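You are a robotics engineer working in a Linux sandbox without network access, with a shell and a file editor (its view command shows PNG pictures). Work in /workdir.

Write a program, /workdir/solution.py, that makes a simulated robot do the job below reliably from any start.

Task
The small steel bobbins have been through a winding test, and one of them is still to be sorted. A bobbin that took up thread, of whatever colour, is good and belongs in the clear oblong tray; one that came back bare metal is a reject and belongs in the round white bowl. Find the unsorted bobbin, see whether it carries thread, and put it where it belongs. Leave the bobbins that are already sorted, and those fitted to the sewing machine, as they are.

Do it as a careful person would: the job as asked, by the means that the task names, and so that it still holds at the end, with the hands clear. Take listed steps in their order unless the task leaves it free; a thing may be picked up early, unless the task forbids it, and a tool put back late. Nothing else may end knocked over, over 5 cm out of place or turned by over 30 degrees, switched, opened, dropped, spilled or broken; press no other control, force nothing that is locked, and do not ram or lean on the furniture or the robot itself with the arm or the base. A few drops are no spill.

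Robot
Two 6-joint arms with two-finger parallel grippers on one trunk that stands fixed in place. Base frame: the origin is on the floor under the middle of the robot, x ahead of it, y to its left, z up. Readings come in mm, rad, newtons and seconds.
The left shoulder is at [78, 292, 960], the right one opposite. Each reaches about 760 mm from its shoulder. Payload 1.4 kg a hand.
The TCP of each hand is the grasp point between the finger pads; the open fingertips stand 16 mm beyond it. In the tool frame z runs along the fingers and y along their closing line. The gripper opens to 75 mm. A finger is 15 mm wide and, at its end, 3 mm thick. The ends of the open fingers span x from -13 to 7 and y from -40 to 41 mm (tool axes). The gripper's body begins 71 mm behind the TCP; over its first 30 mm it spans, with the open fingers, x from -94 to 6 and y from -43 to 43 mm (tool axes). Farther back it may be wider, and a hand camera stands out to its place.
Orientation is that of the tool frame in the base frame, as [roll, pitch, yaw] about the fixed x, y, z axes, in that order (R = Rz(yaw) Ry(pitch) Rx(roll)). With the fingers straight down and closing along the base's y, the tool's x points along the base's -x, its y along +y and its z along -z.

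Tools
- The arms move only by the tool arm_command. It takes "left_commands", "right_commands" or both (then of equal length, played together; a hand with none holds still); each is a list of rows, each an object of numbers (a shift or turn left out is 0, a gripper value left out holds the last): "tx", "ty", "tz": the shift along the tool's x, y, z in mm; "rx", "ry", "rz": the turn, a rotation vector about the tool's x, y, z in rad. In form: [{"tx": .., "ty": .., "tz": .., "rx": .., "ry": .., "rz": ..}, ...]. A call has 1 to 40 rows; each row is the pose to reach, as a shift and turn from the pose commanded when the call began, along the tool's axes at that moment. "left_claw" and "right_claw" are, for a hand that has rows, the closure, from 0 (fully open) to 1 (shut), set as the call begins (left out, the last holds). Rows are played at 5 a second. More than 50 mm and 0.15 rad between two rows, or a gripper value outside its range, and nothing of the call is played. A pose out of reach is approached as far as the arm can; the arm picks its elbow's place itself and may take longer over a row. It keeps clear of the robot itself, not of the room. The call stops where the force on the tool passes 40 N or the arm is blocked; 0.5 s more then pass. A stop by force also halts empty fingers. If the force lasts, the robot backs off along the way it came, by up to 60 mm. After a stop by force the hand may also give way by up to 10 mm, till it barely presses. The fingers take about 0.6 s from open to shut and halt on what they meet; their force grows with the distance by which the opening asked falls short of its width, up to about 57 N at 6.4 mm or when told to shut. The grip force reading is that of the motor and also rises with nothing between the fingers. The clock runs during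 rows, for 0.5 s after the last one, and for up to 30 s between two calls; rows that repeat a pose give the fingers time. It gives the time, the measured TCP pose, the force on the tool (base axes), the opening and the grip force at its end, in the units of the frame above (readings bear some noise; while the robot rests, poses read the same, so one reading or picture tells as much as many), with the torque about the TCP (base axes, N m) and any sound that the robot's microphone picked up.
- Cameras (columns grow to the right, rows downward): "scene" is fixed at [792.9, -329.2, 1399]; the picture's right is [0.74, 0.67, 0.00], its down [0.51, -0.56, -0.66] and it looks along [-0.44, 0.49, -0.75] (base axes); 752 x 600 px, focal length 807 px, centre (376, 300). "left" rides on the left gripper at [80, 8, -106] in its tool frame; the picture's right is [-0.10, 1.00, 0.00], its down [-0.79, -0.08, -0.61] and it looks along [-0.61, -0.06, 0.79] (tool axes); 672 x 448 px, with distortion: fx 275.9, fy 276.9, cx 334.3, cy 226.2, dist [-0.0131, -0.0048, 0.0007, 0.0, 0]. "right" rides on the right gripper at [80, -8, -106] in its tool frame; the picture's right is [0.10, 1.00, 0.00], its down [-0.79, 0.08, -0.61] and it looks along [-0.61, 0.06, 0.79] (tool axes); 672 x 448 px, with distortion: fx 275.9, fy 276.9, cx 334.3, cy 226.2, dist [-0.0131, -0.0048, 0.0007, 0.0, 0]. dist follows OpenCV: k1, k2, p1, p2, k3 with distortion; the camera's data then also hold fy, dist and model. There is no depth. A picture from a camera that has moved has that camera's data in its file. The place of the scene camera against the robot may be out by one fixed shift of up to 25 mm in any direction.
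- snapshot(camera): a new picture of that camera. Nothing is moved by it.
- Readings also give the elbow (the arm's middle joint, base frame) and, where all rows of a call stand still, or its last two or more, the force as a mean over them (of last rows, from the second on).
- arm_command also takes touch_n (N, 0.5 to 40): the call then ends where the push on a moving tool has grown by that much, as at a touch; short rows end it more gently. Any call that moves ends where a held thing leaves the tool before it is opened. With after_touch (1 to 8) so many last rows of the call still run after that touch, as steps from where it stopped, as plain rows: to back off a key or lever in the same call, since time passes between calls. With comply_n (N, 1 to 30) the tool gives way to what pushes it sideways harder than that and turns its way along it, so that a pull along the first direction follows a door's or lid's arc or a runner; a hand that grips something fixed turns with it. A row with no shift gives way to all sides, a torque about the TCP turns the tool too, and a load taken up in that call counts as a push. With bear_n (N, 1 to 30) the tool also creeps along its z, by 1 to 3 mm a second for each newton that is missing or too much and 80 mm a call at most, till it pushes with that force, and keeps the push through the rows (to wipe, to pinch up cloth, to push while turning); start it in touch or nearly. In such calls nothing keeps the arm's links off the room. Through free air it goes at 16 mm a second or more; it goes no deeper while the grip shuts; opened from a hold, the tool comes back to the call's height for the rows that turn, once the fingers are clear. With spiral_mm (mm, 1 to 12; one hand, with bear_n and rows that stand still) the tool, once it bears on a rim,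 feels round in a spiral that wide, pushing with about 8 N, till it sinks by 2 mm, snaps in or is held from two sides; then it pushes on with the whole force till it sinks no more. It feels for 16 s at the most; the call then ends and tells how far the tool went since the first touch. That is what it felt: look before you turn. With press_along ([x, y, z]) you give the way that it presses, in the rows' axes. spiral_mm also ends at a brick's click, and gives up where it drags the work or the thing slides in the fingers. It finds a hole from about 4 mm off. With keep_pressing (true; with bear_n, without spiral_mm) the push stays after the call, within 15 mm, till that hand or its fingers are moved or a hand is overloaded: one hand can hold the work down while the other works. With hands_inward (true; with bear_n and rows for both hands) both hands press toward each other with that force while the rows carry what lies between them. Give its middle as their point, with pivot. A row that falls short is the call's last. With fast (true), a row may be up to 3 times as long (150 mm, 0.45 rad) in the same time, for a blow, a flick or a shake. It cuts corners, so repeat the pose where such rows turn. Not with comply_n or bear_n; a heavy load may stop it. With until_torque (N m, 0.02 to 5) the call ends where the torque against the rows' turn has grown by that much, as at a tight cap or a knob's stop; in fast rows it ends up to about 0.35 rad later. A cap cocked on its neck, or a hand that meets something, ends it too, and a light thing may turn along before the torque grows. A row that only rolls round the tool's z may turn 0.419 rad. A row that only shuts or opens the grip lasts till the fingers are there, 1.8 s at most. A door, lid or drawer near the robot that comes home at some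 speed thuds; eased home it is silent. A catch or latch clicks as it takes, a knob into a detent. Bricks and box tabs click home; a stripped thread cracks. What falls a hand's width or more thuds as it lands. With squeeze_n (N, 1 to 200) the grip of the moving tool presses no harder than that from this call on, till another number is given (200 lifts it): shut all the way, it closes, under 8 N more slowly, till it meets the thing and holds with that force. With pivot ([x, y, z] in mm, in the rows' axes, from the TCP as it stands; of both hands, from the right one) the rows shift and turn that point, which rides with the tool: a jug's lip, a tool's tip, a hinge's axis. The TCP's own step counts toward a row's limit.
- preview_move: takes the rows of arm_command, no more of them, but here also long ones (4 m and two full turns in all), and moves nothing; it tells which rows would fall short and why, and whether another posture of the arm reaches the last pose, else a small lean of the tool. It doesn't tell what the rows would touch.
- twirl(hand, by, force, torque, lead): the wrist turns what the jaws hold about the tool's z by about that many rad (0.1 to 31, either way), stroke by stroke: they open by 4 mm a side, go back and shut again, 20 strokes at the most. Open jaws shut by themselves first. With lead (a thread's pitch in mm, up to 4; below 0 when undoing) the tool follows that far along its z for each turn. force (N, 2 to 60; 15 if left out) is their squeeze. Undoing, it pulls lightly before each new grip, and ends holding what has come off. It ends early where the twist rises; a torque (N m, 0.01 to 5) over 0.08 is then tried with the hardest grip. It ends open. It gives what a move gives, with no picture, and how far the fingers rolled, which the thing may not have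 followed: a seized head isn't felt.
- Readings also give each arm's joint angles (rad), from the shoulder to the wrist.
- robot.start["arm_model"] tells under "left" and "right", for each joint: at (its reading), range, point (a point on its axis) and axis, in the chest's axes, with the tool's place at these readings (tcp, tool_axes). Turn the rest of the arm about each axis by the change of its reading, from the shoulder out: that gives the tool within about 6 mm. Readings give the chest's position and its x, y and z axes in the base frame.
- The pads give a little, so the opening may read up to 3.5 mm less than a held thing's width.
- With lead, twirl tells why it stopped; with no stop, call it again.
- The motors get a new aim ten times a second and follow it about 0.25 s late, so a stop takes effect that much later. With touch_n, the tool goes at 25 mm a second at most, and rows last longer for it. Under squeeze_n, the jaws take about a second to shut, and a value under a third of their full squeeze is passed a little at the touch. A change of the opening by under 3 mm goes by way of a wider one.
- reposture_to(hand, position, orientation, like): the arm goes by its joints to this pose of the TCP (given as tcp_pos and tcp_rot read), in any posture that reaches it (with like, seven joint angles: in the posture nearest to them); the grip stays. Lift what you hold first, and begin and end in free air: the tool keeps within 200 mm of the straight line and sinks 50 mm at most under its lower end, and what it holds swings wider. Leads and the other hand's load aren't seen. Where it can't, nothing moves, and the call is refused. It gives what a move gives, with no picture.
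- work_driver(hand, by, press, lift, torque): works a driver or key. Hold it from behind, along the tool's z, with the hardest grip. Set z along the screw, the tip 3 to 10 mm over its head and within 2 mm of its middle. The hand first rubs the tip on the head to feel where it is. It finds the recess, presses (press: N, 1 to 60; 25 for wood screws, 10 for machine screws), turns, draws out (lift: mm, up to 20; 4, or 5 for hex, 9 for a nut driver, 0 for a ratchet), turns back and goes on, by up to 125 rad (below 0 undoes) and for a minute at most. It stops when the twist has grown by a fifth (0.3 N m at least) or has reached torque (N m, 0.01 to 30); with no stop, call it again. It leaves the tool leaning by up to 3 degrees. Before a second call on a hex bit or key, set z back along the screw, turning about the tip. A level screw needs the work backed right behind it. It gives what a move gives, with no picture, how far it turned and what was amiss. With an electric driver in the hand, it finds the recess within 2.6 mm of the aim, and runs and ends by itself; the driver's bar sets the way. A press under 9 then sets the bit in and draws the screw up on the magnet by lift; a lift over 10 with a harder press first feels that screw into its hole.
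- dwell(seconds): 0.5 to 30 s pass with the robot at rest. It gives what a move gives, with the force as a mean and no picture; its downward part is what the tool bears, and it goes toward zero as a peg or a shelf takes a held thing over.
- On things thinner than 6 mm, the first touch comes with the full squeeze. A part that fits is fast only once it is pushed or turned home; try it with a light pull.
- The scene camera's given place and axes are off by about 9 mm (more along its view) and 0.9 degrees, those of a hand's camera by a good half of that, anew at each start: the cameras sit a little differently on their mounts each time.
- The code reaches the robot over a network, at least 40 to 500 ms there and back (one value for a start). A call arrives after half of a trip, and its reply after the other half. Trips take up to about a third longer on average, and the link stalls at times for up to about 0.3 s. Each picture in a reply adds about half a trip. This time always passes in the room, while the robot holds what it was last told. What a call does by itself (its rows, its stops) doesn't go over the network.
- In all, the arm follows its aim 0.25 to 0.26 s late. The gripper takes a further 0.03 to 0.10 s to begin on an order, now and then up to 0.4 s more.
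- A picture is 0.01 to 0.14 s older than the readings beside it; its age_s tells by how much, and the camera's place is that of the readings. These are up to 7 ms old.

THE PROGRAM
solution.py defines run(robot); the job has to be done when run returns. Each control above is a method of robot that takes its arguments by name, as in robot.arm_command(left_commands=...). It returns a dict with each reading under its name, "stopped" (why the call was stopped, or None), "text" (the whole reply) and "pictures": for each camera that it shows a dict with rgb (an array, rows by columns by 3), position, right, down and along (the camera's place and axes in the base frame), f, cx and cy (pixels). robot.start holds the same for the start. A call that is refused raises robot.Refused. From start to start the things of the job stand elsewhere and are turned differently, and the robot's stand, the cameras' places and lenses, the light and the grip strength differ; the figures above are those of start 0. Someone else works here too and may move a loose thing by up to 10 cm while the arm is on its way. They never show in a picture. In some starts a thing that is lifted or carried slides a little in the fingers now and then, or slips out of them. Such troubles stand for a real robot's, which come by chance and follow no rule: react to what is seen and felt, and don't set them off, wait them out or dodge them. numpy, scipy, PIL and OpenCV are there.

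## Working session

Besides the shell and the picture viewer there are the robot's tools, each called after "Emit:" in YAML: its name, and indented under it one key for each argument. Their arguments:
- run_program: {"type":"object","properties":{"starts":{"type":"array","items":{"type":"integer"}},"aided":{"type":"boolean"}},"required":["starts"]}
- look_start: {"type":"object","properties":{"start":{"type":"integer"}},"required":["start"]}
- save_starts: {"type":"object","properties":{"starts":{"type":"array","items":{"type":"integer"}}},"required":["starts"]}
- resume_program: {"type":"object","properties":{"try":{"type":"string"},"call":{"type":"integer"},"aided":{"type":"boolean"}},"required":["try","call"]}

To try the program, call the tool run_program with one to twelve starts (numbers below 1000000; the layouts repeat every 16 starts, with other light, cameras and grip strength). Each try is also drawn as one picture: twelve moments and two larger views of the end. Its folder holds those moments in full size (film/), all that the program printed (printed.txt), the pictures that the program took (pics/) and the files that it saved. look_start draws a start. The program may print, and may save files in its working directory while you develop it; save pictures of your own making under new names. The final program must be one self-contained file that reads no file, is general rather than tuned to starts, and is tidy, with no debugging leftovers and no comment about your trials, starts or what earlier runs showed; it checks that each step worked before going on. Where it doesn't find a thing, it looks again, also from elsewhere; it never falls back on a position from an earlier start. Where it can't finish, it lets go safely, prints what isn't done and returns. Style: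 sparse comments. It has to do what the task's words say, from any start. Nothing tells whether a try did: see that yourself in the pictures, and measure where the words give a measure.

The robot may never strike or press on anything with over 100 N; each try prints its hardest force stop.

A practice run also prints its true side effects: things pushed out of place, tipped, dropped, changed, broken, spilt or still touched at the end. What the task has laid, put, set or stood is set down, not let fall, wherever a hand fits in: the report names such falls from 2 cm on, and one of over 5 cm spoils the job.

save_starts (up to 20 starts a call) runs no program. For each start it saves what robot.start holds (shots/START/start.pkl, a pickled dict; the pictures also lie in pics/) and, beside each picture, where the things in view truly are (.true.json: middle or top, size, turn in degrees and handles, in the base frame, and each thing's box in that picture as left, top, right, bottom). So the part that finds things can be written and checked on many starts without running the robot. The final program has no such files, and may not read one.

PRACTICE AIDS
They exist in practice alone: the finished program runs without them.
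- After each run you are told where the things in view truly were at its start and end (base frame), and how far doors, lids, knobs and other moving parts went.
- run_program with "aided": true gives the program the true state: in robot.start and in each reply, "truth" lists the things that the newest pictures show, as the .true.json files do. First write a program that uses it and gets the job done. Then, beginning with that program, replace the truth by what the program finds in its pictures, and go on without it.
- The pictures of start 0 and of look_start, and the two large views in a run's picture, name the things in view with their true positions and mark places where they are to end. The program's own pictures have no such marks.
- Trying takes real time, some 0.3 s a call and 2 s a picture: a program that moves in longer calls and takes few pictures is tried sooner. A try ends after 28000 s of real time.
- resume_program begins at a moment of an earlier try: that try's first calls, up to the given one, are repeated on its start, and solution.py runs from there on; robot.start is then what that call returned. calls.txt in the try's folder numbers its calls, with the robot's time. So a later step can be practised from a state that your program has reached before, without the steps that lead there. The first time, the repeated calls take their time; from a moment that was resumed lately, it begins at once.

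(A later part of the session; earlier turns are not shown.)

View /workdir/v/t.png

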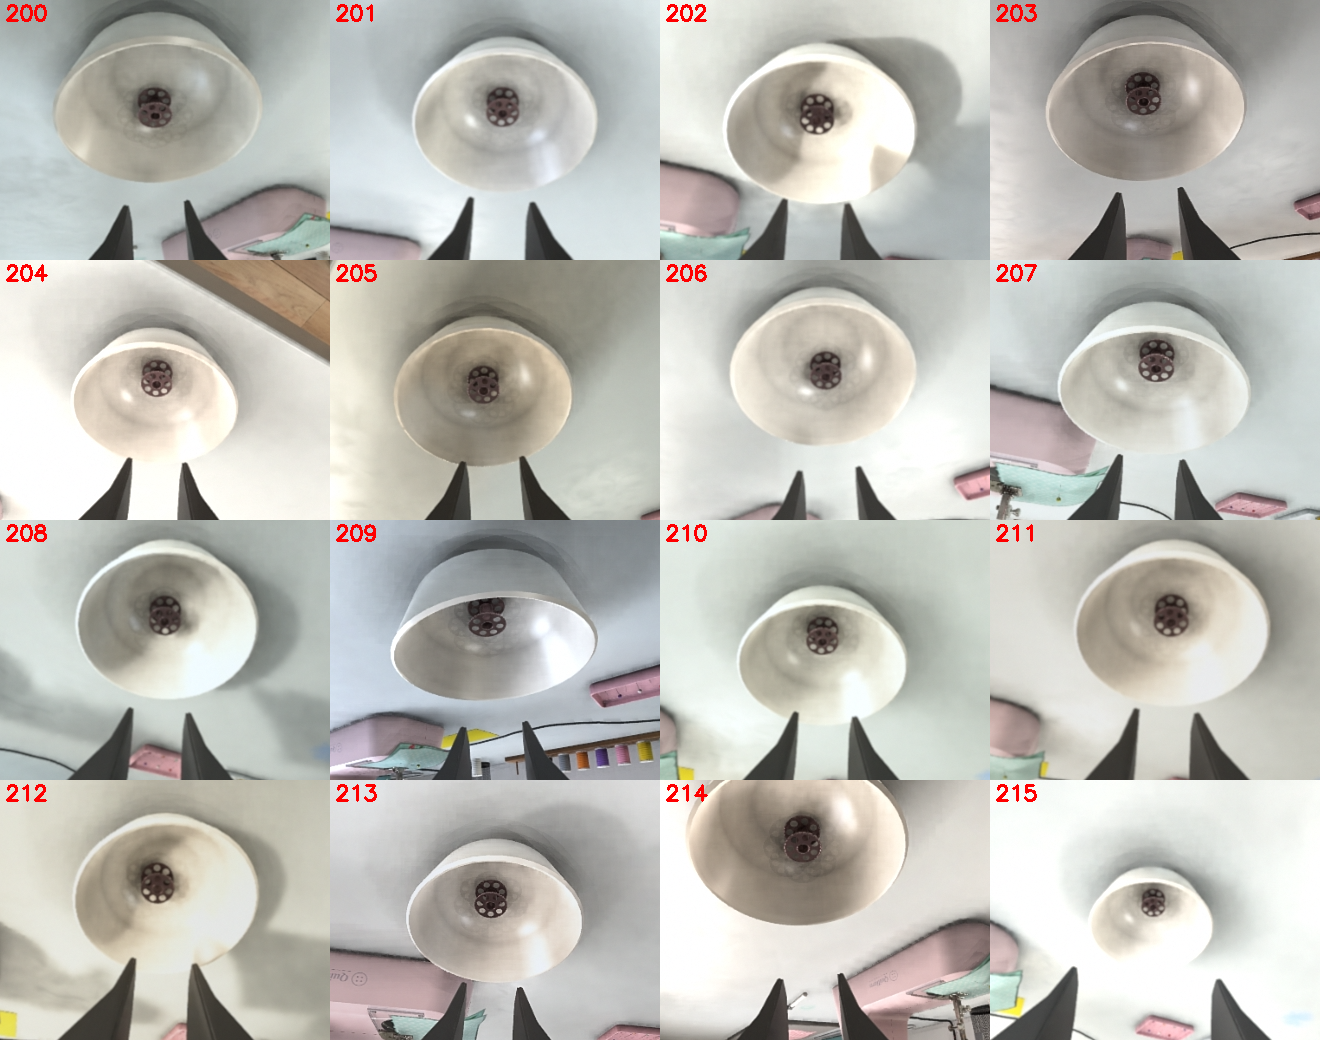

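```bash
cd /workdir && md5sum solution.py sol.py && wc -l solution.py && python3 -c "import ast;ast.parse(open('solution.py').read());print('parses')" && grep -nE "open\(|truth|pickle|imwrite|imread|np\.load|\.save" solution.py; ls; ls -d */026_start* 026_start* 2>/dev/null
```

```text
53fa1562da838a52b5387e6b81aa8565  solution.py
53fa1562da838a52b5387e6b81aa8565  sol.py
1126 solution.py
parses
bak
bank.pkl
bank.py
c.py
dbg.py
dev_ok1.py
dev_ok2.py
ed.py
ends.py
exlib.py
f.py
g.py
j.py
kin.py
lint.py
main.py
mk.sh
mkx.py
mont.py
o.pkl
o1.pkl
o13.pkl
o29.pkl
o36.pkl
p1.py
p2.py
p3.py
p4.py
p5.py
pics
rl.py
rp.py
runs
shots
sol.py
sol_prev.py
solution.py
start0
t1.py
t10.py
t11.py
t12.py
t13.py
t14.py
t15.py
t16.py
t17.py
t18.py
t19.py
t2.py
t20.py
t21.py
t22.py
t23.py
t24.py
t25.py
t26.py
t27.py
t28.py
t29.py
t3.py
t30.py
t31.py
t32.py
t33.py
t34.py
t35.py
t36.py
t37.py
t38.py
t39.py
t4.py
t40.py
t41.py
t42.py
t43.py
t44.py
t5.py
t6.py
t7.py
t8.py
t9.py
tile.py
tr.py
v
vis.py
vis_ok1.py
wound.pkl
x.py
xbody.py
z.py
runs/026_start212
runs/026_start213
runs/026_start214
runs/026_start215
```

```bash
cd /workdir && cat t44.py; for n in 212 214 215; do echo "== $n"; f=$(find . -type d -name "026_start$n" | head -1); echo $f; cat $f/printed.txt; ls $f; done
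```

```text
from rl import *
import os
run=sys.argv[1]
job=Job.__new__(Job);job.bowl=Bowl();job.goal=None;job.doubted=[];job.tried=[];job.last_seen=None
arms={}
for s in ('left','right'):
    a=Arm.__new__(Arm);a.side=s;a.camera_offsets=[];a.load=None;arms[s]=a
job.arms=list(arms.values())
files=sorted(glob.glob(f'runs/{run}/pics/*.png'));files=[files[2],files[0],files[1]]+files[3:int(sys.argv[2])]
for k,f in enumerate(files):
    cam=f.split('_')[-1][:-4];pic=json.load(open(f[:-4]+'.json'));pic['rgb']=cv2.imread(f)[:,:,::-1].copy()
    if cam=='scene':
        v=View(pic)
        if k==0: job.bowl.find(v)
    else:
        a=arms[cam];t,A=mount(cam)
        a.rot=np.array([pic['right'],pic['down'],pic['along']]).T@A;a.pos=np.array(pic['position'])-a.rot@t;a.opening=75.
        v=a.look(pic)
        if k<3: continue
    fit=job.loose_bobbin(v)
    if fit is None: print(os.path.basename(f),'-');continue
    job.last_seen=fit.centre
    c={}
    for s,a in arms.items():
        direct,tilt=job.reaches(a,job.bowl),plan_release(s,job.bowl.floor())[0]
        p=plan_grasp(s,fit.centre,fit.axis,job.bowl,min(tilt,EASY_TILT) if direct else LEAST_TILT,[])
        c[s]=p and round(p[0]+(0.3*tilt if direct else RELAY_COST),1)
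    print(os.path.basename(f),fit.centre.round(),round(fit.match,2),job.bowl.centre.round(),job.bowl.seen_by,c)
== 212
./runs/026_start212
Looking again: the bobbin is no longer where it was
Done: the bobbin is in the bowl.
calls.txt
film
film.png
pics
printed.txt
solution.py
== 214
./runs/026_start214
Looking again: the bobbin is no longer where it was
Done: the bobbin is in the bowl.
calls.txt
film
film.png
pics
printed.txt
solution.py
== 215
./runs/026_start215
Done: the bobbin is in the bowl.
calls.txt
film
film.png
pics
printed.txt
solution.py
```

```bash
cd /workdir && for n in 212 214 215; do echo "== $n"; python3 t44.py 026_start$n 14 | cut -c1-70; done; cmp runs/026_start215/solution.py solution.py && echo same; cut -c1-110 runs/026_start215/calls.txt; ls runs/026_start215/pics | grep png
```

```text
== 212
000_scene.png [318.  26. 748.] 0.86 [ 515. -109.  792.] None {'left': 
004_right.png [353.  44. 760.] 0.86 [481. -70. 816.] right {'left': np
007_right.png [335. 107. 756.] 0.91 [537. -55. 778.] right {'left': np
009_right.png [337. 111. 756.] 0.88 [506. -60. 805.] right {'left': np
012_right.png [338. 116. 760.] 0.85 [506. -60. 805.] right {'left': np
014_right.png [334. 115. 759.] 0.9 [506. -60. 805.] right {'left': np.
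018_right.png [330. 116. 760.] 0.92 [506. -60. 805.] right {'left': np
021_right.png [328. 116. 760.] 0.87 [506. -60. 805.] right {'left': np
027_right.png -
030_right.png -
032_right.png -
042_right.png -
== 214
000_scene.png [329. 132. 753.] 0.71 [ 403. -218.  791.] None {'left': 
004_right.png [352. 161. 760.] 0.88 [ 403. -218.  791.] None {'left': 
007_right.png [378. 251. 763.] 0.9 [ 403. -218.  791.] None {'left': n
009_right.png [377. 253. 764.] 0.89 [ 403. -218.  791.] None {'left': 
015_left.png [381. 241. 758.] 0.87 [ 403. -218.  791.] None {'left': n
017_left.png [379. 241. 758.] 0.88 [ 403. -218.  791.] None {'left': n
021_left.png [378. 242. 758.] 0.86 [ 403. -218.  791.] None {'left': n
024_left.png [377. 243. 758.] 0.77 [ 403. -218.  791.] None {'left': n
031_left.png -
033_left.png -
037_left.png -
038_scene.png -
== 215
000_scene.png [570. 191. 754.] 0.86 [ 593. -117.  789.] None {'left': 
004_left.png [581. 190. 749.] 0.87 [ 617. -114.  787.] None {'left': n
007_left.png [581. 193. 752.] 0.89 [ 617. -106.  791.] None {'left': n
013_left.png [582. 192. 754.] 0.89 [ 615. -103.  794.] None {'left': n
016_left.png [583. 192. 753.] 0.8 [ 622. -115.  790.] None {'left': np
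023_left.png -
034_left.png [455.  -0. 753.] 0.85 [ 723. -221.  772.] None {'left': n
040_right.png [461.   0. 751.] 0.88 [ 605. -122.  787.] right {'left':
042_right.png [458.   3. 754.] 0.87 [ 605. -122.  787.] right {'left':
047_right.png [457.   5. 755.] 0.92 [ 673. -112.  804.] right {'left':
049_right.png [456.   6. 755.] 0.82 [ 673. -112.  804.] right {'left':
056_right.png -
same
1 6.4 s arm_command
2 10.5 s arm_command
3 11.0 s snapshot
4 15.6 s arm_command
5 16.0 s snapshot
6 19.9 s arm_command
7 22.0 s arm_command
8 23.5 s arm_command
9 25.1 s arm_command
10 25.5 s snapshot
11 29.8 s arm_command
12 30.2 s snapshot
13 33.8 s arm_command
14 35.1 s arm_command
15 37.6 s arm_command
16 41.4 s arm_command
17 41.8 s snapshot
18 44.9 s arm_command
19 46.5 s arm_command
20 48.0 s arm_command
21 49.6 s arm_command
22 51.2 s arm_command
23 53.2 s arm_command
24 55.5 s arm_command
25 57.4 s arm_command
26 57.8 s snapshot
27 62.2 s arm_command
28 66.5 s arm_command
29 70.5 s arm_command
30 71.0 s snapshot
31 75.7 s arm_command
32 76.1 s snapshot
33 80.1 s arm_command
34 82.0 s arm_command
35 82.5 s snapshot
36 86.8 s arm_command
37 87.3 s snapshot
38 91.2 s arm_command
39 92.7 s arm_command
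40 95.1 s arm_command
41 98.5 s arm_command
42 99.0 s snapshot
43 101.6 s arm_command
44 102.1 s snapshot
45 105.1 s arm_command
46 106.7 s arm_command
47 108.2 s arm_command
48 109.8 s arm_command
49 111.6 s arm_command
50 114.0 s arm_command
51 114.5 s snapshot
52 118.8 s arm_command
53 119.3 s snapshot
54 127.3 s arm_command
55 127.8 s snapshot
56 130.4 s arm_command
57 130.8 s snapshot
58 140.2 s arm_command
59 140.8 s snapshot
60 144.7 s snapshot
61 154.3 s arm_command
62 154.7 s snapshot
63 164.2 s arm_command
64 164.7 s snapshot
65 170.6 s arm_command
000_left.png
000_right.png
000_scene.png
004_left.png
007_left.png
013_left.png
016_left.png
023_left.png
034_left.png
040_right.png
042_right.png
047_right.png
049_right.png
056_right.png
058_right.png
067_right.png
070_right.png
073_right.png
075_right.png
078_right.png
079_scene.png
082_right.png
085_right.png
```

View /workdir/runs/026_start215/film.png

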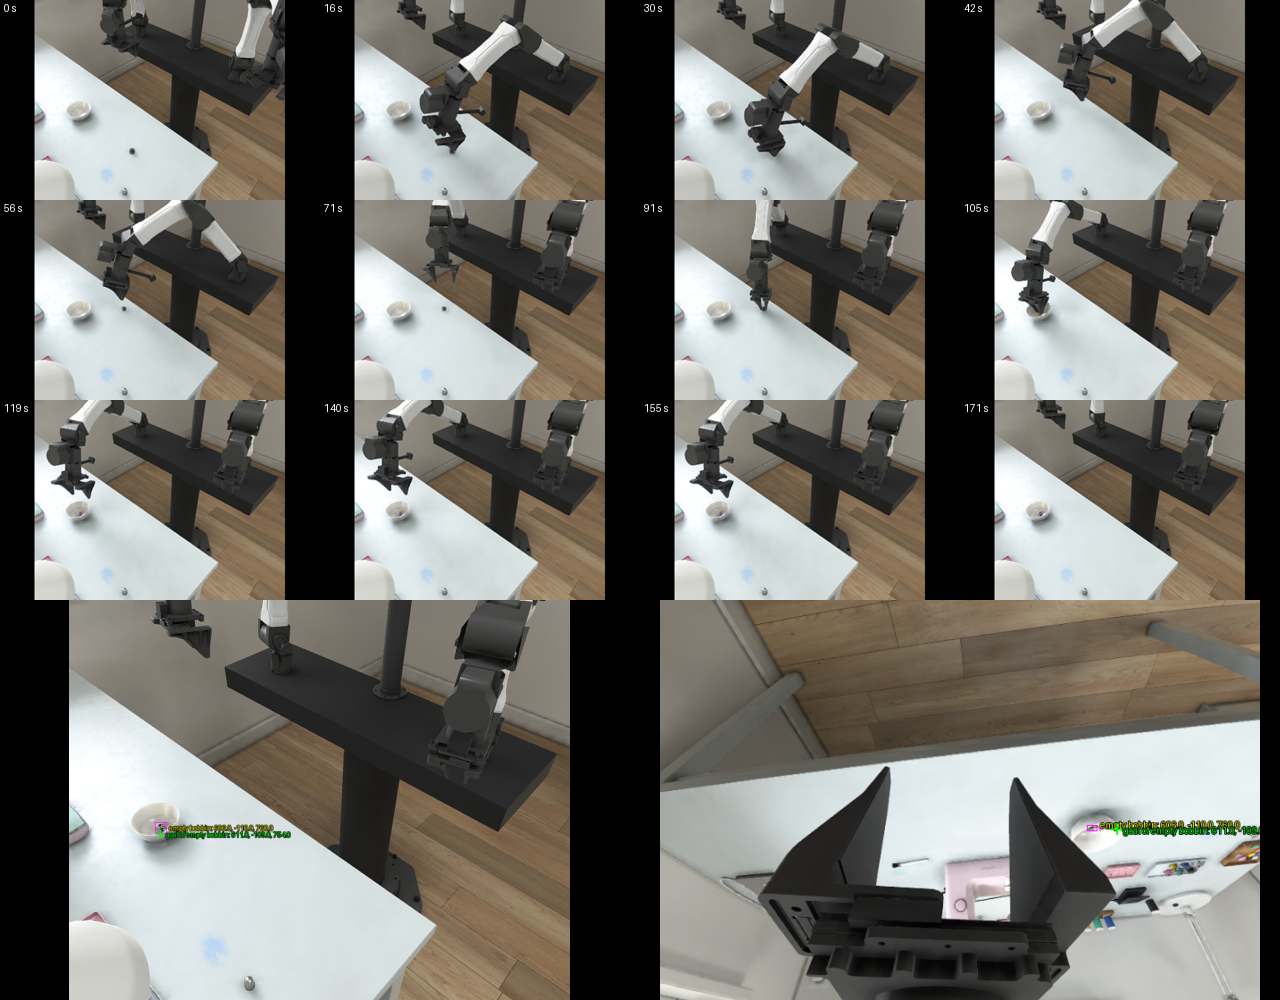

